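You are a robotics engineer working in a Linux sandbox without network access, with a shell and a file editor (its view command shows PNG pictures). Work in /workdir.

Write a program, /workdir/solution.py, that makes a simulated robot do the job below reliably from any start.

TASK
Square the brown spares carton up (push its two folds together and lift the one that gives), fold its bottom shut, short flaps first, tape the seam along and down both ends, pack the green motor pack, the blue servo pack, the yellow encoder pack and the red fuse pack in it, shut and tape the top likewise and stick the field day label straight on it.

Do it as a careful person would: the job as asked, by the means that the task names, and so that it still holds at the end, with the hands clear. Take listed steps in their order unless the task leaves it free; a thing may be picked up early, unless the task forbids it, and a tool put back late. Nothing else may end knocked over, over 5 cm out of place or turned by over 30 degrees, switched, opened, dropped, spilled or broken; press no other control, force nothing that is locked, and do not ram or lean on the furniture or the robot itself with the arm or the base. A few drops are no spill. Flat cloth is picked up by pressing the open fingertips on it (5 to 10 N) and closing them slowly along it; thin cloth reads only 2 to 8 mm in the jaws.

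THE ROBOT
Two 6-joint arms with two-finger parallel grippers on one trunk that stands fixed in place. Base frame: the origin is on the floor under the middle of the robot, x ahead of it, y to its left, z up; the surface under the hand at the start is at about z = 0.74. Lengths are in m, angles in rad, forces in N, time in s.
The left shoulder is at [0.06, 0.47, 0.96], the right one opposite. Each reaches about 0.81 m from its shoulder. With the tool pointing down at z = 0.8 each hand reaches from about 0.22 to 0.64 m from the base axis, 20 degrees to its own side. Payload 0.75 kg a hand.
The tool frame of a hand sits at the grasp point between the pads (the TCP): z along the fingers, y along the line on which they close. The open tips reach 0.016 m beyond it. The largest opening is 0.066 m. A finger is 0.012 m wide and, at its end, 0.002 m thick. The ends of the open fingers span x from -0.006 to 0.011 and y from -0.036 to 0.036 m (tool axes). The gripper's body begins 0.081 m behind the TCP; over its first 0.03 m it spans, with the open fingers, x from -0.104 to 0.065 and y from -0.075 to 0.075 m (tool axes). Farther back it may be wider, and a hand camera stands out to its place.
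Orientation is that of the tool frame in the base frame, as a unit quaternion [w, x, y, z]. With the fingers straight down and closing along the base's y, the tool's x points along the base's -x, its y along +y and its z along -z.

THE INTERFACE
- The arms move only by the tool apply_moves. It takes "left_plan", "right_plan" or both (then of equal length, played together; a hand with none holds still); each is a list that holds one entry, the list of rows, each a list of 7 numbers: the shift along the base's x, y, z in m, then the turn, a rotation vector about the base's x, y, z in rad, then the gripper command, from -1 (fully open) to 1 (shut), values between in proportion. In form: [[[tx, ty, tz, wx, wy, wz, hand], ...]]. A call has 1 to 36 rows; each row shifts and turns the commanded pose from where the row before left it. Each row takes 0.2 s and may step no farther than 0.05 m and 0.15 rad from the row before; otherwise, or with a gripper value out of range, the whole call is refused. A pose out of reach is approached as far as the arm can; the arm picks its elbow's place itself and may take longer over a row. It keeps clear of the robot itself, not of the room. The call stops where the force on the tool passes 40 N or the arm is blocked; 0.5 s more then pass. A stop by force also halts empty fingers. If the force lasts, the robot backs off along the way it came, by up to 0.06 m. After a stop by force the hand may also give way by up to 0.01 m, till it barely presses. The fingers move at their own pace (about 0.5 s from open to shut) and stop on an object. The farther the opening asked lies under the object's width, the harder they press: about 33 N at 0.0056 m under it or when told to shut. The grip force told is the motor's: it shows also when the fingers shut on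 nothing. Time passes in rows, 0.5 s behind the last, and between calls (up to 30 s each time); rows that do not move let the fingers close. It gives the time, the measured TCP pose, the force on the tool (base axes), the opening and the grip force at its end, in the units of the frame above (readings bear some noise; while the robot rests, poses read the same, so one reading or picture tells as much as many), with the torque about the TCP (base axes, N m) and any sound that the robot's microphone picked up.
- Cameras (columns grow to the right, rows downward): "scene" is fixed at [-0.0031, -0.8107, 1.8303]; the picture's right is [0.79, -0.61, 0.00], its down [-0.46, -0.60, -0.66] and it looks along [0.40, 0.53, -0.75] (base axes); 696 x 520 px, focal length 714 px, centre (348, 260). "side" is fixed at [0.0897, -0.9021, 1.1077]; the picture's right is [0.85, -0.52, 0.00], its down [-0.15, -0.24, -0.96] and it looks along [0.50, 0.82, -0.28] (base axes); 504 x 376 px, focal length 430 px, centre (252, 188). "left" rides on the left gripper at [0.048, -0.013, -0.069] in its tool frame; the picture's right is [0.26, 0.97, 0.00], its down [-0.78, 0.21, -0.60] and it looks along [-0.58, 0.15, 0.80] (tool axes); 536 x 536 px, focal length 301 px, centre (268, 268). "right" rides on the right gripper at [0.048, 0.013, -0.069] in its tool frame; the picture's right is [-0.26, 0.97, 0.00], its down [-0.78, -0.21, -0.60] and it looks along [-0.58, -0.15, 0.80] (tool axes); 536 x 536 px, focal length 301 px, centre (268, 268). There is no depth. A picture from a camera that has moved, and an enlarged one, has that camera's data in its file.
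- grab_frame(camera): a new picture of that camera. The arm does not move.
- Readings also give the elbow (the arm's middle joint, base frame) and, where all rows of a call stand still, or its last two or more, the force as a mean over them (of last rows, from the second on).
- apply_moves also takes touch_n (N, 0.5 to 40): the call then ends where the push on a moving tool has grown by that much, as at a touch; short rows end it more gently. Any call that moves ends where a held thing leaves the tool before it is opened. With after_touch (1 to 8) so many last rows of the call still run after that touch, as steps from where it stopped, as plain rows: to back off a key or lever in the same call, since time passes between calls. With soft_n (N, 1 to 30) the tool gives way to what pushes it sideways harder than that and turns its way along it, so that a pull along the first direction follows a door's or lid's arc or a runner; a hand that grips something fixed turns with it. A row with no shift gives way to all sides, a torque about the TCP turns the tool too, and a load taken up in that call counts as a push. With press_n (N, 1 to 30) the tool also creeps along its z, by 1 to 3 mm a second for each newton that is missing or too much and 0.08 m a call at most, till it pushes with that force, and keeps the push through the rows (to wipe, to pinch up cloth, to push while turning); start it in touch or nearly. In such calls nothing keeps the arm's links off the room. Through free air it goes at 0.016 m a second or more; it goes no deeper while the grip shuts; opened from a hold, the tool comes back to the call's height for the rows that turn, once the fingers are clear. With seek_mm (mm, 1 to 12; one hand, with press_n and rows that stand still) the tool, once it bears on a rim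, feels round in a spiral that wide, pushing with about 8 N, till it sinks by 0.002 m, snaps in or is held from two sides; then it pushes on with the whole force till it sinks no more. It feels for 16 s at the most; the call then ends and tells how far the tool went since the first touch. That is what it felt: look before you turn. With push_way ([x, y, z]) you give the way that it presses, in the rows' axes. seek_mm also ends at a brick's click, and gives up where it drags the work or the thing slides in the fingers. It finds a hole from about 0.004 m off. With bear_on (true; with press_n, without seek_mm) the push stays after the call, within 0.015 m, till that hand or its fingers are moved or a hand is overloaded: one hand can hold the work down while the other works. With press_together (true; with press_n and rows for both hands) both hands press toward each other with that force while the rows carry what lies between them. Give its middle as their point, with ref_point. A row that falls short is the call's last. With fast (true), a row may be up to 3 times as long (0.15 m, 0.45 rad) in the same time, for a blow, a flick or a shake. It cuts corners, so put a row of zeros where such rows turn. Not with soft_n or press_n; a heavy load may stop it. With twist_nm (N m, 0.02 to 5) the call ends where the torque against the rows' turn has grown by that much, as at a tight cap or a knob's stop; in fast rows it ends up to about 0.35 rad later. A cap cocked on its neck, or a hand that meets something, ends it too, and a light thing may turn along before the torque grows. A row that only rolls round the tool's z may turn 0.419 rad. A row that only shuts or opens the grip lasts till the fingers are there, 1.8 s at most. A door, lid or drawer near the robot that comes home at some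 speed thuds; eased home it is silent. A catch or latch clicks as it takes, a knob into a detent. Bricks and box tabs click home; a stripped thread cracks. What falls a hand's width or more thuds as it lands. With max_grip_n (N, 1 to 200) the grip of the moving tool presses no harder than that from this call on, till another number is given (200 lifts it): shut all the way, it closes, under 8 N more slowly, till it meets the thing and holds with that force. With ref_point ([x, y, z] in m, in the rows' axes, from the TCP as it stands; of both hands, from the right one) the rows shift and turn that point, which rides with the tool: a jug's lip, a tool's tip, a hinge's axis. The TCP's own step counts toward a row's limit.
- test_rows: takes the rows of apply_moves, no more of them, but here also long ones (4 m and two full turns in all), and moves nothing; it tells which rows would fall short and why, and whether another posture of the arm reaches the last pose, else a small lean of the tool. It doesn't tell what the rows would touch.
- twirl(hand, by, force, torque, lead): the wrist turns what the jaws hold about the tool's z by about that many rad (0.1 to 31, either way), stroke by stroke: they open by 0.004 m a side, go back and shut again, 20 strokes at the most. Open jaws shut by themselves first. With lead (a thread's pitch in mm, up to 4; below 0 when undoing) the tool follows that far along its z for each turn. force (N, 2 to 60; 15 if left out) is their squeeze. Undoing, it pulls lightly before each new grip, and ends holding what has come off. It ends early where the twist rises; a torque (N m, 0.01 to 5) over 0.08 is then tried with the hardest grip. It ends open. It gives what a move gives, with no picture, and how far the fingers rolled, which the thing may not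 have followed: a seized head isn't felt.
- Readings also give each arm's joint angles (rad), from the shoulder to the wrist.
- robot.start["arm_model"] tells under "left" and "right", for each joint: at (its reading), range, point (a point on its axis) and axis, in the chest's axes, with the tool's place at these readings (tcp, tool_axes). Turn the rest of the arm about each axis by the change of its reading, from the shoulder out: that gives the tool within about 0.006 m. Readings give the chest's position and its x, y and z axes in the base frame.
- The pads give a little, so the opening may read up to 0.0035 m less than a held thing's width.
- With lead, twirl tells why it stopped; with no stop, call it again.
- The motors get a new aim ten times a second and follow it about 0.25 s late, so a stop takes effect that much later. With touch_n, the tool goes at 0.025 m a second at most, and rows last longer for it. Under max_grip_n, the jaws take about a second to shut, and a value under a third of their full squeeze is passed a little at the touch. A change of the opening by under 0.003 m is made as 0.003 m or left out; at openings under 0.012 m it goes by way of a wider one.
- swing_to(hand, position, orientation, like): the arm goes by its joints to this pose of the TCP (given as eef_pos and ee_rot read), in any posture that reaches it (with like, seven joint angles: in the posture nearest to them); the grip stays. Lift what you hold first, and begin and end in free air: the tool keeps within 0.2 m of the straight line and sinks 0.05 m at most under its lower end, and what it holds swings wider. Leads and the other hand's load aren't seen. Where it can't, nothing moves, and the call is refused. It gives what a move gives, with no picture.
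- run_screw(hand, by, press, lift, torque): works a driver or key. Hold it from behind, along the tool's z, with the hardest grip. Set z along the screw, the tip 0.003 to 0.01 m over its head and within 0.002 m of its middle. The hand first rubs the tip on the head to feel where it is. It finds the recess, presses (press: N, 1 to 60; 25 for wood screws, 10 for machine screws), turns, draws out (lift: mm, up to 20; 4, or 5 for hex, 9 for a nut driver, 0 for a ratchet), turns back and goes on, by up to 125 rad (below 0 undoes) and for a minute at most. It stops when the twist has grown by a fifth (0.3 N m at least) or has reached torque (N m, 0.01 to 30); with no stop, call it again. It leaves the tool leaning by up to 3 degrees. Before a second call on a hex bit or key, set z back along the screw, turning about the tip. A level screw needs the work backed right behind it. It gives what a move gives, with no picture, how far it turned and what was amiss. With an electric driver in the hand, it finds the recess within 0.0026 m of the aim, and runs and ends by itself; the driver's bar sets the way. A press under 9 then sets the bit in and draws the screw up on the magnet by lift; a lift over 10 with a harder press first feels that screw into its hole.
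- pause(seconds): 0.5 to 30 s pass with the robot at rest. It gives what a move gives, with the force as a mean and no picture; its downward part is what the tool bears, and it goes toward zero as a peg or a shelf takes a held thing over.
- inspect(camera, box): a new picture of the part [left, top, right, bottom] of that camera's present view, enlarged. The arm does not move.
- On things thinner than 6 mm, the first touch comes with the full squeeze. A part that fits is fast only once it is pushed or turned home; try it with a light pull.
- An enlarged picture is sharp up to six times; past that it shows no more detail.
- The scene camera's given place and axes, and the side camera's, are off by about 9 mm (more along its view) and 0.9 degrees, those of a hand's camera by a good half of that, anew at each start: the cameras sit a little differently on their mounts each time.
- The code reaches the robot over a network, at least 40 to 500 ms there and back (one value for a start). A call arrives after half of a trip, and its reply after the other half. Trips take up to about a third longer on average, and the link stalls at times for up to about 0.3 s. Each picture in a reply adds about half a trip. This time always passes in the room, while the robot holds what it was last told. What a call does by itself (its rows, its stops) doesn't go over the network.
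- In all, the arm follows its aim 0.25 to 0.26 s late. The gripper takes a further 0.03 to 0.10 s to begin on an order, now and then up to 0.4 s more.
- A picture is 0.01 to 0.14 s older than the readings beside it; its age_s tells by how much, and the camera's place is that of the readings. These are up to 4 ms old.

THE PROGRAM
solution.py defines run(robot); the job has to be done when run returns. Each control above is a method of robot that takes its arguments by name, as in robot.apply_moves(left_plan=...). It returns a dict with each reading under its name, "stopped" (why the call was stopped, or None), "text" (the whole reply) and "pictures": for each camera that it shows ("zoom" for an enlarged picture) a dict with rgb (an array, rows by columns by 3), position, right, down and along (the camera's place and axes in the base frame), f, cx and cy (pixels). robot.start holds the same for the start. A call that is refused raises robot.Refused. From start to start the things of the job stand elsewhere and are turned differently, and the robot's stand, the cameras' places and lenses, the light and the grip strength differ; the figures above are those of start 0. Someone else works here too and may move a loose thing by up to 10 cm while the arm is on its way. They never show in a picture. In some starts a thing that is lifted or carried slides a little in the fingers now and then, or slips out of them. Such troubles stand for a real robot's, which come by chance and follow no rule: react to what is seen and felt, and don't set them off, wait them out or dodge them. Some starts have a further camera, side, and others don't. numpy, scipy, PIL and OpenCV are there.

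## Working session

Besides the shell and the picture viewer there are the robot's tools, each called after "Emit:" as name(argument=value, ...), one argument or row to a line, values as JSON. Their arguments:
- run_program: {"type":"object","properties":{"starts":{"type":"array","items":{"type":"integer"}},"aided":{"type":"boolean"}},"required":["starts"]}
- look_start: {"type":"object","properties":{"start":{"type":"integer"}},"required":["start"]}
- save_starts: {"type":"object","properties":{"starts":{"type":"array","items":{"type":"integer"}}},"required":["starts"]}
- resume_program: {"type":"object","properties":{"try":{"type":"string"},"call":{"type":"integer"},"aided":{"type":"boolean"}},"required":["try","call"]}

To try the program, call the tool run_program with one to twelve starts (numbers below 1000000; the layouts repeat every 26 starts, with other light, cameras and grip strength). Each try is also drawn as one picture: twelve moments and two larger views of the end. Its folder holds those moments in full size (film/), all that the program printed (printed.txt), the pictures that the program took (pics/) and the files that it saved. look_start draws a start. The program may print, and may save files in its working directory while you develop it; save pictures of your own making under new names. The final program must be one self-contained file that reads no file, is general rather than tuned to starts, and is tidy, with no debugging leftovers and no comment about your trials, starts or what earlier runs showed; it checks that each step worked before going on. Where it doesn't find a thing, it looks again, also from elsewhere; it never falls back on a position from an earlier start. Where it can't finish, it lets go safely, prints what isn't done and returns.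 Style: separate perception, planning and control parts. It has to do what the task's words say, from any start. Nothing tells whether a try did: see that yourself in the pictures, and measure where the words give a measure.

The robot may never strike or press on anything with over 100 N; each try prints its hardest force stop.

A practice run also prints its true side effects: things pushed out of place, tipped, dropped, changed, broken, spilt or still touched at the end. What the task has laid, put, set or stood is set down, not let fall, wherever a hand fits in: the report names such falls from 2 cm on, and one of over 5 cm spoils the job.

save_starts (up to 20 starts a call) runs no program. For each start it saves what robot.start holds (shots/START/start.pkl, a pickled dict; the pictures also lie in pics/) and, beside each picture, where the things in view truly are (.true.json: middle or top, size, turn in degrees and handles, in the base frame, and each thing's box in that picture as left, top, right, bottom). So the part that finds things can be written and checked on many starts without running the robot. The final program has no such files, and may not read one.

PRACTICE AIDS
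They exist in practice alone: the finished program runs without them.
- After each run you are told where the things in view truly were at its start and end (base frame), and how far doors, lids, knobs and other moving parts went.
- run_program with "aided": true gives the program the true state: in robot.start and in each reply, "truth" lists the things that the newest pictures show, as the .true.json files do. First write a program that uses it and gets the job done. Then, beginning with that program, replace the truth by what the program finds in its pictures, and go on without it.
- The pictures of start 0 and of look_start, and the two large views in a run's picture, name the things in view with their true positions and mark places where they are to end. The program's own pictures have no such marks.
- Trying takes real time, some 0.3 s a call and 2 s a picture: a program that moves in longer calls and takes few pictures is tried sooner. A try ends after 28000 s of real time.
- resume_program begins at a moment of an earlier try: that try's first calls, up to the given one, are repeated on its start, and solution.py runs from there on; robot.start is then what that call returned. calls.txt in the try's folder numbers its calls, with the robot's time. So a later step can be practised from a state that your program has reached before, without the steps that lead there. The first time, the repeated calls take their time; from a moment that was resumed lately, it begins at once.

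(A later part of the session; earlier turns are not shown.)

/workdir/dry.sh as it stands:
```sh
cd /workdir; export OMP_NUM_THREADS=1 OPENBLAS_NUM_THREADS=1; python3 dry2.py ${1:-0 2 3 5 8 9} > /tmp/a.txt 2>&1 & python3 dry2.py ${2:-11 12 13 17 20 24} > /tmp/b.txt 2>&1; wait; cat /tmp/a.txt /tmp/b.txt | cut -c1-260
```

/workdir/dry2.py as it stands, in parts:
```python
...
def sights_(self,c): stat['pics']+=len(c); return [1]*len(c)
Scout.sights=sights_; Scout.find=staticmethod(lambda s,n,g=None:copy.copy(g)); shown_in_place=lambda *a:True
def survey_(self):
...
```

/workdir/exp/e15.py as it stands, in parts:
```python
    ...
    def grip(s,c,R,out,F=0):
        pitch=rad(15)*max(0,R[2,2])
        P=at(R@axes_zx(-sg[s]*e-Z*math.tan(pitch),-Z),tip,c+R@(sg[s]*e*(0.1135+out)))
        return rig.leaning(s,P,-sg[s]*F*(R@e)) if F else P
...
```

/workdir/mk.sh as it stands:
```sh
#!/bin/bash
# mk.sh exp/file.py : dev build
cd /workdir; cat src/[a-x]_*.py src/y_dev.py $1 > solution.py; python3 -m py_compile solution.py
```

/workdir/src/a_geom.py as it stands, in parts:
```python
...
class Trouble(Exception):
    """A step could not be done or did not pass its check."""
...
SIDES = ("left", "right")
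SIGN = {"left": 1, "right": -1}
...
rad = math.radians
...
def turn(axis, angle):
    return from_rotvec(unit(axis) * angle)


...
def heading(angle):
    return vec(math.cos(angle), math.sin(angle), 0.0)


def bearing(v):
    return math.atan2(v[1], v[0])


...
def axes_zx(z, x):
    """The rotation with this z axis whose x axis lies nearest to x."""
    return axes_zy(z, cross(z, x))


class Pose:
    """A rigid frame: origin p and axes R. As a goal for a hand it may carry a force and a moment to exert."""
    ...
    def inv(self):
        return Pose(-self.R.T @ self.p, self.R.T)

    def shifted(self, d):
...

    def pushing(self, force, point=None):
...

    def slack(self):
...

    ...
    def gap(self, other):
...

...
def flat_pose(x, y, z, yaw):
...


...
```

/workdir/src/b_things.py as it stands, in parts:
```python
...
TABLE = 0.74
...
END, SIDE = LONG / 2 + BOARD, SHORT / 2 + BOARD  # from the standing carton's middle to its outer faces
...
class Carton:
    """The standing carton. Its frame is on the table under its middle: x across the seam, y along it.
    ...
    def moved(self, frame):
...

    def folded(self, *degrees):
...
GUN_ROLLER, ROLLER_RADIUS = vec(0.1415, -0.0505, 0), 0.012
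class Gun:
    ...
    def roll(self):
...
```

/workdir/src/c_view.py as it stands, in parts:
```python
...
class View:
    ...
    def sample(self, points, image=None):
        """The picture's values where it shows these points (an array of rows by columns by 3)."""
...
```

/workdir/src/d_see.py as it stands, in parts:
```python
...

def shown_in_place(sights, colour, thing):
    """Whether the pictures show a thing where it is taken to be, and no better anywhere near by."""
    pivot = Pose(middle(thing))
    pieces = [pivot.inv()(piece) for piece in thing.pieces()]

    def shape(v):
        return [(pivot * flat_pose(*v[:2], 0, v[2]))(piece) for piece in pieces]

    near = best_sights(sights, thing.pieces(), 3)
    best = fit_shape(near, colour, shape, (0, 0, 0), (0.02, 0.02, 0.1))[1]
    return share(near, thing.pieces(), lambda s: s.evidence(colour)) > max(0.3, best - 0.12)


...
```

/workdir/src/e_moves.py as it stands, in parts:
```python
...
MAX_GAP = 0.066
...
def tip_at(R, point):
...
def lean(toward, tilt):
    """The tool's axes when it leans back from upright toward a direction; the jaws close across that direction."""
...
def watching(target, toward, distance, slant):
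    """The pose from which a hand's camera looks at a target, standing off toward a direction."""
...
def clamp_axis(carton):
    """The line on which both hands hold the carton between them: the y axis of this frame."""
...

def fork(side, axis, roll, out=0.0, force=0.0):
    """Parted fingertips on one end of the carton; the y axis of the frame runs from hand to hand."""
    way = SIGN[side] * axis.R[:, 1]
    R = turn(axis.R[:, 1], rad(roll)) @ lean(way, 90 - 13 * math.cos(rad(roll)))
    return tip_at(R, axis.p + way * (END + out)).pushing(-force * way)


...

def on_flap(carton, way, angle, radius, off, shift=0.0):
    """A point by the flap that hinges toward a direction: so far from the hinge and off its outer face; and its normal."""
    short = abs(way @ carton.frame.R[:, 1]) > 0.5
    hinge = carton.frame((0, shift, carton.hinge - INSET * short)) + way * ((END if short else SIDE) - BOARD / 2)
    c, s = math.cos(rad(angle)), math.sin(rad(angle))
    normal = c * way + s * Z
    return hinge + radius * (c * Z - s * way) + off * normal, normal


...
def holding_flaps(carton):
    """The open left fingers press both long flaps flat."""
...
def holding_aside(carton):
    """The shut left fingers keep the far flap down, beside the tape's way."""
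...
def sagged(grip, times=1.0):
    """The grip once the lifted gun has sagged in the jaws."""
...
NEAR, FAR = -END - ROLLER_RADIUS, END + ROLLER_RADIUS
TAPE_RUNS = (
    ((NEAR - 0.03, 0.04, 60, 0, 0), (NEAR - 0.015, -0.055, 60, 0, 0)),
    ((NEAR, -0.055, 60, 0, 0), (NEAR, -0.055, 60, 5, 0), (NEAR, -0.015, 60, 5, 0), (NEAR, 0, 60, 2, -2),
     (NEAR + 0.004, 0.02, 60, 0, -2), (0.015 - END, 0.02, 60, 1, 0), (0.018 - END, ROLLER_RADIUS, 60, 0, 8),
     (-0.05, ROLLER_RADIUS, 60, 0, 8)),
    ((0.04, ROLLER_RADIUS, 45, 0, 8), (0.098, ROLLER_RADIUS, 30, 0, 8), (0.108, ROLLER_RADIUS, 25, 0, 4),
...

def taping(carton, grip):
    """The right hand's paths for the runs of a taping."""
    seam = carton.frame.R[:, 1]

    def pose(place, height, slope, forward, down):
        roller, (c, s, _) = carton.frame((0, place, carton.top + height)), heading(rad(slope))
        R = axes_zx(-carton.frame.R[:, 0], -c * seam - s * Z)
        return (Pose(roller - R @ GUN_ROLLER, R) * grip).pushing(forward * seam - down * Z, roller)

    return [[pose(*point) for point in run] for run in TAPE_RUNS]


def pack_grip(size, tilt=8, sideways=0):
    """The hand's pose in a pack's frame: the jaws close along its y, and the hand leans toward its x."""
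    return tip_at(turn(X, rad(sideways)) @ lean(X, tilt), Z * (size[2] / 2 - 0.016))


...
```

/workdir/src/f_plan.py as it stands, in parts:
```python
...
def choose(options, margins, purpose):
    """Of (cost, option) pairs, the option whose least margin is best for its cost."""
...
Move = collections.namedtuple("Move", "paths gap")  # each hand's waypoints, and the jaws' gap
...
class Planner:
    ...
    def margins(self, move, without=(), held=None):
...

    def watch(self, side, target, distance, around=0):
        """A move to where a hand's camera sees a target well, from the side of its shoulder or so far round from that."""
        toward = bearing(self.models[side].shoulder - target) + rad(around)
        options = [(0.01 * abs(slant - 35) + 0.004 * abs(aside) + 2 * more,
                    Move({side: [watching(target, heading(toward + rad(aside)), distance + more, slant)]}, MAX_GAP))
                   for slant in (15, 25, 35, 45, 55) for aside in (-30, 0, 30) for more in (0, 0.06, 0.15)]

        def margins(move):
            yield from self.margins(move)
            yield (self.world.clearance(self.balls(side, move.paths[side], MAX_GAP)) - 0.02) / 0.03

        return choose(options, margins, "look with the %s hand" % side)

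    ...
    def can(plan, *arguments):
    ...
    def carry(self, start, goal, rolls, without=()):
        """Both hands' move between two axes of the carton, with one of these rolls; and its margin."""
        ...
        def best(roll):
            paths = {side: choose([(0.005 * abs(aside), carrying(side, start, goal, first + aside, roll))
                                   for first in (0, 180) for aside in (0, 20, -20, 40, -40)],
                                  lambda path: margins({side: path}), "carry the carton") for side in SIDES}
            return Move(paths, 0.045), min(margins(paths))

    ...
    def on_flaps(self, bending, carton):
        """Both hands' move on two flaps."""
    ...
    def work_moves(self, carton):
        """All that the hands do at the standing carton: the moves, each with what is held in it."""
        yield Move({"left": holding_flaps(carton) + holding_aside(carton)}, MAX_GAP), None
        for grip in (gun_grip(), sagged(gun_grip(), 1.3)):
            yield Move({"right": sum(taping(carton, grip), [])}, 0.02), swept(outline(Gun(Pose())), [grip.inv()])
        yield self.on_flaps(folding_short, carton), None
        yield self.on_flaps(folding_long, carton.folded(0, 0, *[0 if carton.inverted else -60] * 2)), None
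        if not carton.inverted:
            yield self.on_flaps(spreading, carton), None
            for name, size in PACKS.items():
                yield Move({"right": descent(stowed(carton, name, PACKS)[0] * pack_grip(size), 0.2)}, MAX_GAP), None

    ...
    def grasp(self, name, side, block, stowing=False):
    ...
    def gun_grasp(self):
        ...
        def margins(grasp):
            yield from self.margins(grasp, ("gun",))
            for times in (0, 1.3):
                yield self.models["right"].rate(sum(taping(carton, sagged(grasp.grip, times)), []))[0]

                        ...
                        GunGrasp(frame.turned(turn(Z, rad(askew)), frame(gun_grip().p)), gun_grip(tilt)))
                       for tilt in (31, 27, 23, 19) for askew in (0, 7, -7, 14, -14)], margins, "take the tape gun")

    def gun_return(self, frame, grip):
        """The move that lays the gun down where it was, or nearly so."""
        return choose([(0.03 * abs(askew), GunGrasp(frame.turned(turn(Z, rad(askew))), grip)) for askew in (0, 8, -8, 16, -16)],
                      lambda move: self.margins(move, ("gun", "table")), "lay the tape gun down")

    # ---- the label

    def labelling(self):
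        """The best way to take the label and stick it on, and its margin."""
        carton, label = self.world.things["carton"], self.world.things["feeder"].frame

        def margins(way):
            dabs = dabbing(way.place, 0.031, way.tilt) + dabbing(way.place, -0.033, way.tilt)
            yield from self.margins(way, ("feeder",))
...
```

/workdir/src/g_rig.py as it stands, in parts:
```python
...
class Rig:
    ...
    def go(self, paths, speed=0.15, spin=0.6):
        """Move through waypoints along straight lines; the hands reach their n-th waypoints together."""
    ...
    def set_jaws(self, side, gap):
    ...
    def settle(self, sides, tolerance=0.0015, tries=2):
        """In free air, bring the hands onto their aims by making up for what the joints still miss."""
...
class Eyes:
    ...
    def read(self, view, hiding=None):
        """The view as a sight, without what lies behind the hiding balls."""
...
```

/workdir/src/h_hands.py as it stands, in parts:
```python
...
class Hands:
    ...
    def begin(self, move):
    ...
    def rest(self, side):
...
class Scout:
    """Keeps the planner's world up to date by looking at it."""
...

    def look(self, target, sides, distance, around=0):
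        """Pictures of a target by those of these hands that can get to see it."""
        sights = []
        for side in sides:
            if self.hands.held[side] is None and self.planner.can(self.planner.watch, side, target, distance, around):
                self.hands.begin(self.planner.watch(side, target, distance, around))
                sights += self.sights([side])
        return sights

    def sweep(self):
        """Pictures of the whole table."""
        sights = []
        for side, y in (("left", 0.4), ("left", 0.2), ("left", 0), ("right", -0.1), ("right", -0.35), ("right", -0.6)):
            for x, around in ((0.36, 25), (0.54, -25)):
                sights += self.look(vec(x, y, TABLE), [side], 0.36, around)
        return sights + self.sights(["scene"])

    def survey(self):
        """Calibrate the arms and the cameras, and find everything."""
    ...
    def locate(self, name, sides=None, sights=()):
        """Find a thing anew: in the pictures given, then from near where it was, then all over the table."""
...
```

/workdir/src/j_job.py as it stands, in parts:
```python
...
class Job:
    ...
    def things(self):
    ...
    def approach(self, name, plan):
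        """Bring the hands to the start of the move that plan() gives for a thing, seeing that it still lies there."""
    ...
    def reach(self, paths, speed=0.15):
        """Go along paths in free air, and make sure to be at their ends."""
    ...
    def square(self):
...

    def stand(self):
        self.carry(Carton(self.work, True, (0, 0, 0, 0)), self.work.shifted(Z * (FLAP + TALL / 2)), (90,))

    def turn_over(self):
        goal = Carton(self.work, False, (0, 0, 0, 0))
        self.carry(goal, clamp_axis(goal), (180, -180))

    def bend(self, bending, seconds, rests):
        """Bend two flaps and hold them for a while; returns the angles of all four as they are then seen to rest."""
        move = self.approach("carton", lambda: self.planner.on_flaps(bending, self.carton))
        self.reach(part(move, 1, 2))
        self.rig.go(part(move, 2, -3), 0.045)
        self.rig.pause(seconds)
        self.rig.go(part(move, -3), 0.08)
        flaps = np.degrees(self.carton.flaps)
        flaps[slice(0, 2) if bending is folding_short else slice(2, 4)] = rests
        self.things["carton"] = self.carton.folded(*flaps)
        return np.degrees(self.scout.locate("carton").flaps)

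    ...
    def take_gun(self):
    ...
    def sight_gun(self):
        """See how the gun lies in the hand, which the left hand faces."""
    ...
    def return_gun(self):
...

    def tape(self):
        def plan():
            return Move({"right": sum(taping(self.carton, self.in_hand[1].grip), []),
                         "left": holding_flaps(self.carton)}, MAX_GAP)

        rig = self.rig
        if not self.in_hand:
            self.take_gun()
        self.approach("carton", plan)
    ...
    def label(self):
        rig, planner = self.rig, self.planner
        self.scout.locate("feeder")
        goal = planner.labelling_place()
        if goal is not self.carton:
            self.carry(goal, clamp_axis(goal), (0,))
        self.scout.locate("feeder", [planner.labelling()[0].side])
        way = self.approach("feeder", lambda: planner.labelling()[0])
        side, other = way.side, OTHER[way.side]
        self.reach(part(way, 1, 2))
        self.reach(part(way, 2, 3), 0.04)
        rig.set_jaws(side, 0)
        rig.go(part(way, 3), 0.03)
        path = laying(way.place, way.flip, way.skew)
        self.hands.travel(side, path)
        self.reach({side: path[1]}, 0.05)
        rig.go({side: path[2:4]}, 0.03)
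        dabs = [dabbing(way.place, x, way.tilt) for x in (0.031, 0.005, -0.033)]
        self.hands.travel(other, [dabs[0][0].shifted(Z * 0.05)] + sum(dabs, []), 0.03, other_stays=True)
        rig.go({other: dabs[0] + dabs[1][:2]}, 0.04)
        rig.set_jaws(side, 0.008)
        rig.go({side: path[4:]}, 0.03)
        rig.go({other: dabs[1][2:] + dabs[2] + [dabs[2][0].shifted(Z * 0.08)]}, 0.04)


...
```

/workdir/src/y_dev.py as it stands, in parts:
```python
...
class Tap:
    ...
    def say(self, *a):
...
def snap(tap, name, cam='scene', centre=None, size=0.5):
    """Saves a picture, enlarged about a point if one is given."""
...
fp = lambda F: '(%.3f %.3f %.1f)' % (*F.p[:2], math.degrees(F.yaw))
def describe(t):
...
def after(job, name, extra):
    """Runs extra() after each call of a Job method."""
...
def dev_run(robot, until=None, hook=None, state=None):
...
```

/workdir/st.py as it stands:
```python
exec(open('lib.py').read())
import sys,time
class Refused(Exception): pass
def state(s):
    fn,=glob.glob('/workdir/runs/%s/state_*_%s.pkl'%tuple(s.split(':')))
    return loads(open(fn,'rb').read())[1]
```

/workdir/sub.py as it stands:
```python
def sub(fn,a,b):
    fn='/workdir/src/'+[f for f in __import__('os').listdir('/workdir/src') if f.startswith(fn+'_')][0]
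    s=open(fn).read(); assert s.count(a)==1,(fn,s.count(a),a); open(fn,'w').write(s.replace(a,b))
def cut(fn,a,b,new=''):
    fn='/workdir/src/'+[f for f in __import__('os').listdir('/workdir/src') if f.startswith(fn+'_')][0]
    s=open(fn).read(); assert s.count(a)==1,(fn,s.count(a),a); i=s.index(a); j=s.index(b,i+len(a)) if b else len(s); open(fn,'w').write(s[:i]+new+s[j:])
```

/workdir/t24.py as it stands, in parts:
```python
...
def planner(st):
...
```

```bash
cd /workdir; python3 - <<'E'
from sub import *
cut('e','def fork(','def on_flap(','''def fork(side, axis, roll, out=0.0, force=0.0, tilt=13):
    """Parted fingertips on one end of the carton; the y axis of the frame runs from hand to hand."""
    way = SIGN[side] * axis.R[:, 1]
    R = turn(axis.R[:, 1], rad(roll)) @ lean(way, 90 - tilt * math.cos(rad(roll)))
    return tip_at(R, axis.p + way * (END + out)).pushing(-force * way)


def carrying(side, start, goal, first, roll, tilt, force=8):
    """One hand's part in moving the carton between both hands, rolling it over on the way or else sliding it."""
    def pose(axis, done, out=0.0, push=0.0, up=0.0):
        return fork(side, axis.shifted(Z * up), first + done * roll, out, push, tilt)

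    ends = [Pose((*end.p[:2], TABLE + 0.16), end.R) if roll else end for end in (start, goal)]
    return ([pose(start, 0, 0.04, up=0.17), pose(start, 0, 0.022, up=0.01), pose(start, 0, 0.003), pose(start, 0, 0, force)]
            + [pose(ends[0].toward(ends[1], k), k, 0, force) for k in np.linspace(0, 1, 9)]
            + [pose(goal, 1, 0, force, -0.002), pose(goal, 1, 0.022, up=0.01), pose(goal, 1, 0.04, up=0.17)])


''')
sub('f','''            paths = {side: choose([(0.005 * abs(aside), carrying(side, start, goal, first + aside, roll))
                                   for first in (0, 180) for aside in (0, 20, -20, 40, -40)],
''','''            styles = [(aside, 13) for aside in (0, 20, -20, 40, -40)] if roll else [(0, 25), (0, 13), (0, 38)]
            paths = {side: choose([(0.005 * abs(aside), carrying(side, start, goal, first + aside, roll, tilt))
                                   for first in (0, 180) for aside, tilt in styles],
''')
cut('e','TAPE_RUNS = (','def pack_grip','''TAPE_RUNS = {
    "come": ((NEAR - 0.03, 0.04, 60, 0, 0), (NEAR - 0.018, -0.055, 60, 0, 0)),
    "meet near end": ((NEAR, -0.055, 60, 5, 0),),
    "climb": ((NEAR, -0.015, 60, 5, 0), (NEAR, 0, 60, 2, -2), (NEAR + 0.004, 0.02, 60, 0, -2), (0.015 - END, 0.02, 60, 1, 0),
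              (0.018 - END, ROLLER_RADIUS, 60, 0, 8), (-0.05, ROLLER_RADIUS, 60, 0, 8)),
    "run": ((0.04, ROLLER_RADIUS, 45, 0, 8), (0.098, ROLLER_RADIUS, 30, 0, 8)),
    "round": ((0.108, ROLLER_RADIUS, 25, 0, 4), (END + 0.003, 0.011, 25, 0, 1), (FAR + 0.007, 0.004, 25, 0, 0),
              (FAR + 0.007, -0.008, 25, 0, 0)),
    "meet far end": ((FAR, -0.008, 25, -4, 0),),
    "cut": ((FAR, -0.025, 26, -4, 0), (FAR, -0.05, 36, -4, 0), (FAR, -0.056, 55, -3, 0), (FAR + 0.01, -0.065, 55, 0, 0),
            (FAR + 0.025, -0.05, 55, 0, 0)),
    "leave": ((FAR + 0.028, 0.03, 55, 0, 0), (0.05, 0.07, 60, 0, 0), (-0.15, 0.06, 60, 0, 0))}


def taping(carton, grip, runs=TAPE_RUNS):
    """The right hand's path for these runs of a taping."""
    seam = carton.frame.R[:, 1]

    def pose(place, height, slope, forward, down):
        roller, (c, s, _) = carton.frame((0, place, carton.top + height)), heading(rad(slope))
        R = axes_zx(-carton.frame.R[:, 0], -c * seam - s * Z)
        return (Pose(roller - R @ GUN_ROLLER, R) * grip).pushing(forward * seam - down * Z, roller)

    return [pose(*point) for run in runs for point in TAPE_RUNS[run]]


''')
sub('f','sum(taping(carton, grip), [])','taping(carton, grip)')
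sub('f','sum(taping(carton, sagged(grasp.grip, times)), [])','taping(carton, sagged(grasp.grip, times))')
cut('j','    def tape(self):','    # ---- the label','''    def roll(self, run, speed, spin=0.6):
        self.rig.go({"right": taping(self.carton, self.in_hand[1].grip, [run])}, speed, spin)

    def meet(self, run):
        """Press the roller on an end of the carton, and take the carton to be where the roller comes to rest."""
        arm, roller = self.rig["right"], self.in_hand[1].grip.inv()(GUN_ROLLER)
        seam = self.carton.frame.R[:, 1]
        for _ in range(3):
            self.roll(run, 0.03)
            beyond = (arm.pose(roller) - arm.aim(roller)) @ seam
            self.things["carton"] = self.carton.moved(self.carton.frame.shifted(beyond * seam))
            if abs(beyond) < 0.003:
                break

    def run_tape(self):
        """Hold the flaps shut with the left hand, and run the gun up one end, along the seam and down the other end."""
        def plan():
            return Move({"right": taping(self.carton, self.in_hand[1].grip), "left": holding_flaps(self.carton)}, MAX_GAP)

        rig = self.rig
        self.approach("carton", plan)
        self.sight_gun()
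        self.hands.begin(plan())
        holding = holding_flaps(self.carton)
        rig.go({"left": holding[1]})
        rig.go({"left": holding[2]}, 0.05)
        self.things["carton"] = self.carton.folded(90, 90, 90, 90)
        self.reach({"right": taping(self.carton, self.in_hand[1].grip, ["come"])}, 0.06)
        self.meet("meet near end")
        self.roll("climb", 0.03)
        aside = holding_aside(self.carton)
        rig.go({"left": rig["left"].aim.slack().shifted(Z * 0.03 + self.carton.frame.R[:, 1] * 0.01)}, 0.06)
        rig.set_jaws("left", 0)
        rig.go({"left": aside}, 0.06)
        self.roll("run", 0.04)
        self.roll("round", 0.02)
        rig.settle(["right"], tries=1)
        self.meet("meet far end")
        self.roll("cut", 0.02, 0.2)
        rig.go({"left": aside[0].shifted(Z * 0.05)}, 0.06)
        self.roll("leave", 0.12)

    def tape(self):
        if not self.in_hand:
            self.arrange(self.carton.inverted)
            self.take_gun()
        self.run_tape()
        self.return_gun()
        self.scout.locate("carton")
        if not all(tape_shown(self.scout.look_at_end(side), self.carton, side) for side in SIDES):
            raise Trouble("the tape doesn't run all along the seam and down both ends")

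''')
sub('j','''    def stand(self):''','''    def slide(self, frame):
        goal = self.carton.moved(frame)
        self.carry(goal, clamp_axis(goal), (0,))

    def arrange(self, anyway=False):
        """Slide the carton back to its work place if it has strayed. Between the hands it also comes quite square."""
        distance, angle = self.carton.frame.gap(self.work)
        if anyway or distance > 0.015 or angle > rad(5):
            self.slide(self.work)

    def stand(self):''')
sub('j','''        goal = Carton(self.work, False, (0, 0, 0, 0))
''','''        self.arrange()
        goal = Carton(self.work, False, (0, 0, 0, 0))
''')
sub('j','''            self.carry(goal, clamp_axis(goal), (0,))
        self.scout.locate("feeder", [''','''            self.slide(goal.frame)
        self.scout.locate("feeder", [''')
sub('j','''        move = self.approach("carton", lambda: self.planner.on_flaps(bending, self.carton))
''','''        self.arrange()
        move = self.approach("carton", lambda: self.planner.on_flaps(bending, self.carton))
''')
sub('f','''    def watch(self, side, target, distance, around=0):
        """A move to where a hand's camera sees a target well, from the side of its shoulder or so far round from that."""
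        toward = bearing(self.models[side].shoulder - target) + rad(around)
        options = [(0.01 * abs(slant - 35) + 0.004 * abs(aside) + 2 * more,
                    Move({side: [watching(target, heading(toward + rad(aside)), distance + more, slant)]}, MAX_GAP))
                   for slant in (15, 25, 35, 45, 55) for aside in (-30, 0, 30) for more in (0, 0.06, 0.15)]
''','''    def watch(self, side, target, distance, toward, slant):
        """A move to where a hand's camera sees a target well, from about this bearing, distance and slant."""
        options = [(0.01 * abs(steeper) + 0.004 * abs(aside) + 2 * more,
                    Move({side: [watching(target, heading(toward + rad(aside)), distance + more, slant - steeper)]}, MAX_GAP))
                   for steeper in (20, 10, 0, -10, -20) for aside in (-30, 0, 30) for more in (0, 0.06, 0.15)]
''')
cut('h','    def look(self','    def sweep(','''    def look(self, target, sides, distance, around=0):
        """Pictures of a target by those of these hands that get to see it, from their shoulders' side or so far round."""
        sights = []
        for side in sides:
            view = side, target, distance, bearing(self.rig[side].model.shoulder - target) + rad(around), 35
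            if self.hands.held[side] is None and self.planner.can(self.planner.watch, *view):
                self.hands.begin(self.planner.watch(*view))
                sights += self.sights([side])
        return sights

    def look_at_end(self, side):
        """A picture of the end of the carton that is toward a hand, and of its top."""
        carton = self.planner.world.things["carton"]
        target = carton.frame((0, SIGN[side] * END, carton.top - 0.01))
        self.hands.begin(self.planner.watch(side, target, 0.24, bearing(target - carton.frame.p), 45))
        return self.sights([side])[0]

''')
sub('d','def shown_in_place(','''def tape_shown(sight, carton, side):
    """Whether tape, which is of a fuller colour than the card beside it, covers one half of the seam and its end."""
    stations = [(y, 0) for y in (0.01, 0.04, 0.07, 0.1)] + [(END, -0.015), (END, -0.03)]
    points = carton.frame([[(x, SIGN[side] * y, carton.top + z) for x in (-0.056, -0.048, -0.006, 0.006, 0.048, 0.056)]
                           for y, z in stations])
    fullness = sight.view.sample(points, cv2.blur(sight.saturation, (5, 5)))
    fullness[sight.view.sample(points, sight.view.clear) == 0] = np.nan
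    TAP.say(side, fullness.round(2).tolist())
    return bool((np.fmin(*fullness[:, 2:4].T) - np.fmin.reduce(fullness[:, [0, 1, 4, 5]], 1) > 0.15).all())


def shown_in_place(''')
E
sed -n 1,70p src/c_view.py; cat > exp/r.py <<'E'
def hook(job,tap):
    after(job,'meet',lambda: tap.say('met',describe(job.carton),job.rig['right'].force))
    after(job,'look_at_end',None) if 0 else 0
    for n in ('slide','turn_over','spread'): after(job,n,lambda: snap(tap,'c','scene',job.carton.frame((0,0,0.1)),0.6))
    f=Scout.look_at_end
    def g(self,side):
        s=f(self,side); cv2.imwrite('s_%03d_end.png'%tap.n,s.view.rgb[...,::-1]); return s
    Scout.look_at_end=g
    job.attempt=lambda w,step: (step(),True)[1]
def run(robot): dev_run(robot, until=8, hook=hook, state='063_start8:294')
E
sed -i 's/    job.attempt=lambda w,step: (step(),True)\[1\]/    Job.attempt=lambda self,w,step: (step(),True)[1]/' exp/r.py; ./mk.sh exp/r.py; sed -i 's/Scout.sights=sights_;/Scout.sights=sights_; tape_shown=lambda *a:True;/' dry2.py; bash dry.sh
```

```text
# ======================================================================
# Perception: pictures and their cameras
# ======================================================================

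# A finger as its own camera sees it, in the tool frame with the jaws shut.
FINGER_OUTLINE = np.array([(x, y, z) for z, xs, ys in ((0.018, (-0.006, 0.012), (-0.002, 0.005)),
                                                       (-0.05, (-0.03, 0.026), (-0.002, 0.034)))
                           for x in xs for y in ys])
TIP_CORNERS = np.array([(0.0085, 0.033, 0.016), (0.0085, -0.033, 0.016)])  # of the open fingers


class View:
    """A picture with its camera: pose has x to the picture's right, y down and z along the view."""

    def __init__(self, picture, camera, arm=None):
        self.rgb = np.ascontiguousarray(picture["rgb"], np.uint8)
        self.camera = camera
        self.f = float(picture["f"])
        self.centre = vec(picture["cx"], picture["cy"]) - 0.5
        self.pose = self.given = Pose(picture["position"], axes_zx(picture["along"], picture["right"]))
        self.clear = np.ones(self.rgb.shape[:2], np.uint8)
        if arm is not None:
            self.read, self.mount = arm.read, arm.reported.inv() * self.given
            for sign in (1, -1):
                finger = arm.reported((FINGER_OUTLINE + Y * arm.gap / 2) * vec(1, sign, 1))
                cv2.fillConvexPoly(self.clear, cv2.convexHull(self.project(finger).astype(np.int32)), 0)
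            dark = cv2.blur(self.rgb.max(2), (3, 3)) < 70
            self.clear[dark & (cv2.erode(self.clear, np.ones((61, 61))) == 0)] = 0

    def cover(self, balls):
        """Leave out what lies behind these balls (x, y, z, radius)."""
        depths = self.pose.inv()(balls[:, :3])[:, 2]
        for pixel, radius, depth in zip(self.project(balls[:, :3]), balls[:, 3], depths):
            if depth > 0.1:
                cv2.circle(self.clear, tuple(map(int, pixel)), int(self.f * (radius + 0.01) / depth), 0, -1)

    def project(self, points):
        local = self.pose.inv()(points)
        return self.centre + self.f * local[..., :2] / np.maximum(local[..., 2:], 1e-3)

    def rays(self, pixels):
        """Directions through pixels, in the camera's axes."""
        flat = (np.asarray(pixels, float) - self.centre) / self.f
        return np.concatenate([flat, np.ones(flat.shape[:-1] + (1,))], -1)

    def on_level(self, pixels, z):
        rays = self.rays(pixels) @ self.pose.R.T
        return self.pose.p + rays * (z - self.pose.p[2]) / rays[..., 2:]

    def sample(self, points, image=None):
        """The picture's values where it shows these points (an array of rows by columns by 3)."""
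        pixels = self.project(points).astype(np.float32)
        return cv2.remap(self.rgb if image is None else image, pixels, None, cv2.INTER_LINEAR)


def grid(frame, half_x, half_y, step):
    """Points on a frame's xy plane, laid out as a picture: x to the right, y upward."""
    x, y = np.meshgrid(np.arange(-half_x, half_x + step / 2, step), np.arange(half_y, -half_y - step / 2, -step))
    return frame(np.dstack([x, y, np.zeros_like(x)]))


def matched_rays(views):
    """Features that two pictures share, as the pictures' numbers and the rays in each camera's axes."""
    sift, contrast = cv2.SIFT_create(1500, contrastThreshold=0.012), cv2.createCLAHE(2.0, (6, 6))
    features = []
    for view in views:
        grey = contrast.apply(cv2.cvtColor(view.rgb, cv2.COLOR_RGB2GRAY))
        points, marks = sift.detectAndCompute(grey, cv2.erode(view.clear, np.ones((13, 13))))
Traceback (most recent call last):
  File "/workdir/dry2.py", line 30, in <module>
    try: step()
         ~~~~^^
  File "<string>", line 365, in tape
  File "<string>", line 340, in run_tape
  File "<string>", line 301, in sight_gun
  File "<string>", line 185, in view
AttributeError: 'types.SimpleNamespace' object has no attribute 'grab_frame'
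Traceback (most recent call last):
  File "/workdir/dry2.py", line 30, in <module>
    try: step()
         ~~~~^^
  File "<string>", line 365, in tape
  File "<string>", line 340, in run_tape
  File "<string>", line 301, in sight_gun
  File "<string>", line 185, in view
AttributeError: 'types.SimpleNamespace' object has no attribute 'grab_frame'
```

```bash
cd /workdir; sed -i 's/Scout.sights=sights_;/Scout.sights=sights_; Job.sight_gun=lambda s:None;/' dry2.py; (bash dry.sh > /tmp/dry.out 2>&1 &) ; sleep 1; echo started
```

```text
started
```

Emit:
resume_program(
  try="063_start8",
  call=294,
  aided=true,
)

```text
start 8: the program crashed; ended at 572 s after 0 calls; force stops 0; side effects: none; picture: runs/072_start8/film.png
truly, at the start (base frame, m): brown spares carton middle [0.383, -0.287, 0.742], turned -7.0 degrees; green motor pack middle [0.329, 0.038, 0.76], turned -167.0 degrees; brown spares carton inside top [0.377, -0.331, 0.818], turned -7.0 degrees; blue servo pack middle [0.58, -0.101, 0.757], turned 53.0 degrees; yellow encoder pack middle [0.421, -0.121, 0.759], turned 109.0 degrees; red fuse pack middle [0.402, 0.117, 0.752], turned 161.0 degrees; field day label middle [0.501, 0.013, 0.815], turned -90.0 degrees; brown spares carton left bottom flap middle [0.337, -0.367, 0.748], turned to 0.0 degrees (shut 90.0, open 0.0); brown spares carton front bottom flap middle [0.371, -0.375, 0.742], turned to 0.0 degrees (shut 90.0, open 0.0); brown spares carton left wall middle [0.348, -0.282, 0.748], turned to 2.0 degrees (shut 90.0, open 0.0); brown spares carton back bottom flap middle [0.52, -0.394, 0.751], turned to 0.0 degrees (shut 90.0, open 0.0); brown spares carton back wall middle [0.532, -0.306, 0.751], turned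 to 178.0 degrees (shut 90.0, open 0.0); brown spares carton left top flap middle [0.359, -0.198, 0.748], turned to 0.0 degrees (shut 90.0, open 0.0); brown spares carton right bottom flap middle [0.555, -0.395, 0.744], turned to -0.0 degrees (shut 90.0, open 0.0); brown spares carton front top flap middle [0.394, -0.199, 0.742], turned to 0.0 degrees (shut 90.0, open 0.0); red tape gun middle [0.433, -0.629, 0.769], turned 15.0 degrees
truly, at the end (base frame, m): brown spares carton middle [0.311, -0.237, 0.866], turned -53.0 degrees; green motor pack middle [0.419, 0.342, 0.76], turned -19.0 degrees; brown spares carton inside top [0.373, -0.191, 0.911], turned -53.0 degrees; blue servo pack middle [0.556, 0.387, 0.757], turned 171.0 degrees; yellow encoder pack middle [0.296, 0.302, 0.759], turned 100.0 degrees; red fuse pack middle [0.395, 0.244, 0.752], turned -42.0 degrees; field day label middle [0.501, 0.013, 0.815], turned -90.0 degrees; brown spares carton left bottom flap middle [0.329, -0.136, 0.913], turned to 89.5 degrees (shut 90.0, open 0.0); brown spares carton front bottom flap middle [0.336, -0.219, 0.94], turned to 52.9 degrees (shut 90.0, open 0.0); brown spares carton left wall middle [0.308, -0.104, 0.866], turned to 87.5 degrees (shut 90.0, open 0.0); brown spares carton back bottom flap middle [0.414, -0.169, 0.94], turned to 53.0 degrees (shut 90.0, open 0.0); brown spares carton right bottom flap middle [0.42, -0.252, 0.911], turned to 93.0 degrees (shut 90.0, open 0.0); brown spares carton back wall middle [0.438, -0.15, 0.866], turned to 92.5 degrees (shut 90.0, open 0.0); brown spares carton left top flap middle [0.313, -0.112, 0.782], turned to 13.8 degrees (shut 90.0, open 0.0); brown spares carton right wall middle [0.441, -0.283,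 0.866], turned to 87.5 degrees (shut 90.0, open 0.0); brown spares carton back top flap middle [0.442, -0.148, 0.778], turned to -7.3 degrees (shut 90.0, open 0.0)
truly, parts that move: brown spares carton left bottom flap turns from 90 (shut) to 0 (open) degrees: 0 at the start, 0 to 147.7 on the way, 89.5 at the end; brown spares carton front bottom flap turns from 90 (shut) to 0 (open) degrees: 0 at the start, -1.7 to 90.4 on the way, 52.9 at the end; brown spares carton left wall turns from 90 (shut) to 0 (open) degrees: 2 at the start, 2 to 87.9 on the way, 87.5 at the end; brown spares carton back bottom flap turns from 90 (shut) to 0 (open) degrees: 0 at the start, -0.5 to 90.4 on the way, 53 at the end; brown spares carton back wall turns from 90 (shut) to 0 (open) degrees: 178 at the start, 92.1 to 178 on the way, 92.5 at the end; brown spares carton left top flap turns from 90 (shut) to 0 (open) degrees: 0 at the start, 0 to 13.9 on the way, 13.8 at the end; brown spares carton right bottom flap turns from 90 (shut) to 0 (open) degrees: -0 at the start, -0 to 153.5 on the way, 93 at the end; brown spares carton front top flap turns from 90 (shut) to 0 (open) degrees: 0 at the start, 0 to 1.2 on the way, 0.1 at the end
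Traceback (most recent call last):
  File "solution.py", line 2611, in run
    def run(robot): dev_run(robot, until=8, hook=hook, state='063_start8:294')
                    ~~~~~~~^^^^^^^^^^^^^^^^^^^^^^^^^^^^^^^^^^^^^^^^^^^^^^^^^^^
  File "solution.py", line 2599, in dev_run
    if not job.attempt(words, step): print('FAILED at', i, tap.n); return job
           ~~~~~~~~~~~^^^^^^^^^^^^^
  File "solution.py", line 2610, in <lambda>
    Job.attempt=lambda self,w,step: (step(),True)[1]
                                     ~~~~^^
  File "solution.py", line 2396, in tape
    self.arrange(self.carton.inverted)
    ~~~~~~~~~~~~^^^^^^^^^^^^^^^^^^^^^^
  File "solution.py", line 2277, in arrange
    self.slide(self.work)
    ~~~~~~~~~~^^^^^^^^^^^
  File "solution.py", line 2554, in g
    r = f(self, *a); extra(); return r
  File "solution.py", line 2271, in slide
    self.carry(goal, clamp_axis(goal), (0,))
    ~~~~~~~~~~^^^^^^^^^^^^^^^^^^^^^^^^^^^^^^
  File "solution.py", line 2258, in carry
    move = self.approach("carton", lambda: self.planner.carry(clamp_axis(self.carton), axis, rolls)[0])
  File "solution.py", line 2589, in dumping
    return approach(self, *a)
  File "solution.py", line 2114, in approach
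    move, before = plan(), self.things[name]
                   ~~~~^^
  File "solution.py", line 2258, in <lambda>
    move = self.approach("carton", lambda: self.planner.carry(clamp_axis(self.carton), axis, rolls)[0])
                                           ~~~~~~~~~~~~~~~~~~^^^^^^^^^^^^^^^^^^^^^^^^^^^^^^^^^^^^^^
  File "solution.py", line 1504, in carry
    return choose([(0.0, best(roll)) for roll in rolls if self.can(best, roll)], lambda option: option[1:],
  File "solution.py", line 1265, in choose
    raise Trouble("there is no room or no reach to " + purpose)
<run_path>.Trouble: there is no room or no reach to carry the carton
```

```bash
cd /workdir; cat > t29.py <<'E'
exec(open('st.py').read())
J=state('063_start8:294'); P=J.planner; print(describe(J.carton), fp(J.work), P.world.edge)
for yaw in (25,30,35,39,45):
  c=J.carton.moved(flat_pose(0.376,-0.201,TABLE,rad(yaw))); g=c.moved(J.work)
  for s in SIDES:
    print(yaw,s,[(np.round(list(P.margins(Move({s:carrying(s,clamp_axis(c),clamp_axis(g),f,0,t)},0.045),('carton',))),1).tolist()) for f in (0,180) for t in (13,25,38)])
E
python3 t29.py; cat /tmp/dry.out
```

```text
carton(0.376 -0.201 34.7) inv [84. 78. 43. 58.] (0.370 -0.200 25.0) 0.23400000000000004
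25 left [[1.5, 1.2, 1.2], [-0.3, 1.9, 1.8], [-0.4, 2.7, 2.6], [-0.8, 1.1, 1.1], [-1.0, 1.8, 1.7], [-1.0, 2.0, 1.8]]
25 right [[1.0, 2.7, 8.3], [1.4, 4.6, 8.3], [1.9, 5.3, 8.2], [1.0, 2.2, 8.3], [1.5, 2.2, 8.3], [1.9, 3.1, 8.2]]
30 left [[1.6, 0.6, 0.6], [-0.2, 1.6, 1.5], [-0.4, 2.5, 2.3], [-0.7, 0.4, 0.5], [-0.6, 1.0, 1.1], [-1.0, 1.2, 1.2]]
30 right [[0.6, 2.7, 8.3], [1.1, 4.6, 8.3], [1.5, 5.4, 8.2], [0.7, 2.2, 8.3], [1.1, 2.2, 8.3], [1.6, 3.2, 8.2]]
35 left [[1.6, -0.1, 0.0], [-0.2, 1.2, 1.1], [-0.4, 1.9, 1.8], [-0.7, -0.3, -0.2], [-0.6, 0.0, 0.2], [-1.0, 0.3, 0.4]]
35 right [[0.3, 2.7, 8.3], [0.7, 4.6, 8.3], [1.1, 5.4, 8.2], [0.3, 2.2, 8.3], [0.7, 2.2, 8.3], [1.2, 3.2, 8.2]]
39 left [[1.6, -0.3, -0.2], [-0.2, 0.9, 0.9], [-0.4, 1.3, 1.2], [-0.7, -0.6, -0.4], [-0.6, -0.7, -0.5], [-1.0, -0.4, -0.2]]
39 right [[-0.1, 2.7, 8.3], [0.3, 4.6, 8.3], [0.8, 5.4, 8.2], [-0.0, 2.2, 8.3], [0.3, 2.2, 8.3], [0.8, 3.2, 8.2]]
45 left [[1.6, -0.7, -0.5], [-0.2, 0.2, 0.3], [-0.4, 0.5, 0.5], [-0.7, -1.6, -1.2], [-0.6, -1.7, -1.4], [-1.0, -1.0, -0.7]]
45 right [[-0.6, 2.7, 8.3], [-0.3, 3.2, 8.3], [0.2, 4.1, 8.2], [-0.6, 2.2, 8.3], [-0.2, 2.2, 8.3], [0.2, 3.2, 8.2]]
```

```bash
cd /workdir; sed -i 's/for f in (0,180) for t in (13,25,38)/for f in (0,) for t in (16,19,50,56,62)/' t29.py; python3 t29.py; cat /tmp/dry.out
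```

```text
carton(0.376 -0.201 34.7) inv [84. 78. 43. 58.] (0.370 -0.200 25.0) 0.23400000000000004
25 left [[1.1, 1.4, 1.3], [0.6, 1.6, 1.5], [1.0, 3.4, 3.3], [1.9, 3.8, 3.5], [2.0, 4.0, 3.6]]
25 right [[1.1, 3.1, 8.3], [1.2, 3.6, 8.3], [2.3, 6.1, 8.1], [2.5, 6.5, 8.0], [2.7, 7.0, 7.9]]
30 left [[1.1, 1.0, 1.0], [0.7, 1.2, 1.2], [1.0, 3.1, 2.8], [1.9, 3.4, 3.1], [2.0, 3.7, 3.4]]
30 right [[0.8, 3.1, 8.3], [0.9, 3.6, 8.3], [2.0, 6.2, 8.1], [2.2, 6.6, 8.0], [2.4, 7.1, 7.9]]
35 left [[1.1, 0.4, 0.4], [0.7, 0.7, 0.8], [1.0, 2.4, 2.2], [1.9, 2.7, 2.5], [1.9, 3.1, 2.8]]
35 right [[0.4, 3.1, 8.3], [0.5, 3.6, 8.3], [1.6, 6.2, 8.1], [1.9, 6.6, 8.0], [2.1, 7.1, 7.9]]
39 left [[1.1, 0.2, 0.3], [0.7, 0.4, 0.5], [1.0, 1.9, 1.8], [1.9, 2.3, 2.1], [1.9, 2.7, 2.5]]
39 right [[0.0, 3.1, 8.3], [0.1, 3.6, 8.3], [1.3, 6.2, 8.1], [1.6, 6.6, 8.0], [1.8, 7.1, 7.9]]
45 left [[1.1, -0.3, -0.2], [0.7, 0.0, 0.1], [1.0, 1.2, 1.2], [1.9, 1.7, 1.6], [1.5, 2.1, 2.0]]
45 right [[-0.5, 3.0, 8.3], [-0.4, 3.1, 8.3], [0.8, 6.2, 8.1], [1.1, 6.6, 8.0], [1.4, 7.1, 7.9]]
```

```bash
cd /workdir; python3 - <<'E'
from sub import *
sub('f','''styles = [(aside, 13) for aside in (0, 20, -20, 40, -40)] if roll else [(0, 25), (0, 13), (0, 38)]''','''styles = list(itertools.product((0, 20, -20, 40, -40), (13, 17)) if roll else itertools.product([0], (17, 35, 56)))''')
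E
./mk.sh exp/r.py; cat /tmp/dry.out; pkill -f dry2.py; (bash dry.sh > /tmp/dry.out 2>&1 &)
```

```text
0 ok 926 101 (-0.005, ['fold', 'bend']) (np.float64(0.25), ['tape', 'run_tape']) lrllllllll cpu14
2 ok 946 104 (-0.005, ['fold', 'bend']) (np.float64(0.25), ['tape', 'run_tape']) lrllllllll cpu28
3 ok 994 117 (-0.005, ['fold', 'bend']) (np.float64(0.25), ['tape', 'run_tape']) lrllllllll cpu39
5 ok 972 108 (-0.005, ['fold', 'bend']) (np.float64(0.25), ['tape', 'run_tape']) lrllllllll cpu22
8 ok 1015 124 (-0.005, ['fold', 'bend']) (np.float64(0.23), ['begin', 'travel']) lrllllll cpu73
9 making room: there is no room to turn the flat carton ['make_room', 'way'] 8 0 (1,) (0,) lr cpu3
11 ok 871 97 (-0.005, ['fold', 'bend']) (np.float64(0.33), ['tape', 'run_tape']) lrllllllll cpu32
12 ok 922 99 (-0.005, ['fold', 'bend']) (np.float64(0.27), ['tape', 'run_tape']) lrllllll cpu19
13 ok 1086 126 (-0.005, ['fold', 'bend']) (np.float64(0.25), ['tape', 'run_tape']) lrllllllll cpu40
17 ok 977 114 (-0.005, ['fold', 'bend']) (np.float64(0.25), ['tape', 'run_tape']) lrllllllll cpu32
20 ok 914 101 (-0.005, ['fold', 'bend']) (np.float64(0.25), ['tape', 'run_tape']) lrllllllll cpu24
24 ok 984 115 (-0.006, ['fold', 'bend']) (np.float64(0.25), ['tape', 'run_tape']) lrllllll cpu54
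```

Emit:
resume_program(
  try="063_start8",
  call=294,
  aided=true,
)

```text
start 8: the program crashed; ended at 747 s after 81 calls; force stops 0; side effects: none; picture: runs/073_start8/film.png
truly, at the start (base frame, m): brown spares carton middle [0.383, -0.287, 0.742], turned -7.0 degrees; green motor pack middle [0.329, 0.038, 0.76], turned -167.0 degrees; brown spares carton inside top [0.377, -0.331, 0.818], turned -7.0 degrees; blue servo pack middle [0.58, -0.101, 0.757], turned 53.0 degrees; yellow encoder pack middle [0.421, -0.121, 0.759], turned 109.0 degrees; red fuse pack middle [0.402, 0.117, 0.752], turned 161.0 degrees; field day label middle [0.501, 0.013, 0.815], turned -90.0 degrees; brown spares carton left bottom flap middle [0.337, -0.367, 0.748], turned to 0.0 degrees (shut 90.0, open 0.0); brown spares carton front bottom flap middle [0.371, -0.375, 0.742], turned to 0.0 degrees (shut 90.0, open 0.0); brown spares carton left wall middle [0.348, -0.282, 0.748], turned to 2.0 degrees (shut 90.0, open 0.0); brown spares carton back bottom flap middle [0.52, -0.394, 0.751], turned to 0.0 degrees (shut 90.0, open 0.0); brown spares carton back wall middle [0.532, -0.306, 0.751], turned to 178.0 degrees (shut 90.0, open 0.0); brown spares carton left top flap middle [0.359, -0.198, 0.748], turned to 0.0 degrees (shut 90.0, open 0.0); brown spares carton right bottom flap middle [0.555, -0.395, 0.744], turned to -0.0 degrees (shut 90.0, open 0.0); brown spares carton front top flap middle [0.394, -0.199, 0.742], turned to 0.0 degrees (shut 90.0, open 0.0); red tape gun middle [0.433, -0.629, 0.769], turned 15.0 degrees
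truly, at the end (base frame, m): brown spares carton middle [0.31, -0.236, 0.866], turned -58.0 degrees; green motor pack middle [0.419, 0.342, 0.76], turned -19.0 degrees; brown spares carton inside top [0.375, -0.196, 0.911], turned -58.0 degrees; blue servo pack middle [0.556, 0.387, 0.757], turned 171.0 degrees; yellow encoder pack middle [0.296, 0.302, 0.759], turned 100.0 degrees; red fuse pack middle [0.395, 0.244, 0.752], turned -42.0 degrees; field day label middle [0.501, 0.013, 0.815], turned -90.0 degrees; brown spares carton left bottom flap middle [0.337, -0.136, 0.912], turned to 90.6 degrees (shut 90.0, open 0.0); brown spares carton left wall middle [0.318, -0.103, 0.866], turned to 87.4 degrees (shut 90.0, open 0.0); brown spares carton right bottom flap middle [0.417, -0.26, 0.911], turned to 92.9 degrees (shut 90.0, open 0.0); brown spares carton right wall middle [0.436, -0.294, 0.866], turned to 87.4 degrees (shut 90.0, open 0.0); brown spares carton front bottom flap middle [0.342, -0.216, 0.917], turned to 90.3 degrees (shut 90.0, open 0.0); brown spares carton back bottom flap middle [0.411, -0.181, 0.916], turned to 90.4 degrees (shut 90.0, open 0.0); brown spares carton left top flap middle [0.322, -0.111, 0.782], turned to 13.7 degrees (shut 90.0, open 0.0); brown spares carton right top flap middle [0.435, -0.294, 0.781], turned to -0.1 degrees (shut 90.0, open 0.0); brown spares carton back wall middle [0.444, -0.161, 0.866], turned to 92.6 degrees (shut 90.0, open 0.0)
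truly, parts that move: brown spares carton left bottom flap turns from 90 (shut) to 0 (open) degrees: 0 at the start, 0 to 90.8 on the way, 90.6 at the end; brown spares carton front bottom flap turns from 90 (shut) to 0 (open) degrees: 0 at the start, 0 to 90.4 on the way, 90.3 at the end; brown spares carton left wall turns from 90 (shut) to 0 (open) degrees: 2 at the start, 2 to 87.5 on the way, 87.4 at the end; brown spares carton back bottom flap turns from 90 (shut) to 0 (open) degrees: 0 at the start, 0 to 90.4 on the way, 90.4 at the end; brown spares carton back wall turns from 90 (shut) to 0 (open) degrees: 178 at the start, 92.5 to 178 on the way, 92.6 at the end; brown spares carton left top flap turns from 90 (shut) to 0 (open) degrees: 0 at the start, 0 to 13.8 on the way, 13.7 at the end; brown spares carton right bottom flap turns from 90 (shut) to 0 (open) degrees: -0 at the start, -0 to 93 on the way, 92.9 at the end; brown spares carton front top flap turns from 90 (shut) to 0 (open) degrees: 0 at the start, -0.2 to 2.1 on the way, -0.2 at the end
Traceback (most recent call last):
  File "solution.py", line 2611, in run
    def run(robot): dev_run(robot, until=8, hook=hook, state='063_start8:294')
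                    ~~~~~~~^^^^^^^^^^^^^^^^^^^^^^^^^^^^^^^^^^^^^^^^^^^^^^^^^^^
  File "solution.py", line 2599, in dev_run
    if not job.attempt(words, step): print('FAILED at', i, tap.n); return job
           ~~~~~~~~~~~^^^^^^^^^^^^^
  File "solution.py", line 2610, in <lambda>
    Job.attempt=lambda self,w,step: (step(),True)[1]
                                     ~~~~^^
  File "solution.py", line 2402, in tape
    raise Trouble("the tape doesn't run all along the seam and down both ends")
<run_path>.Trouble: the tape doesn't run all along the seam and down both ends
```

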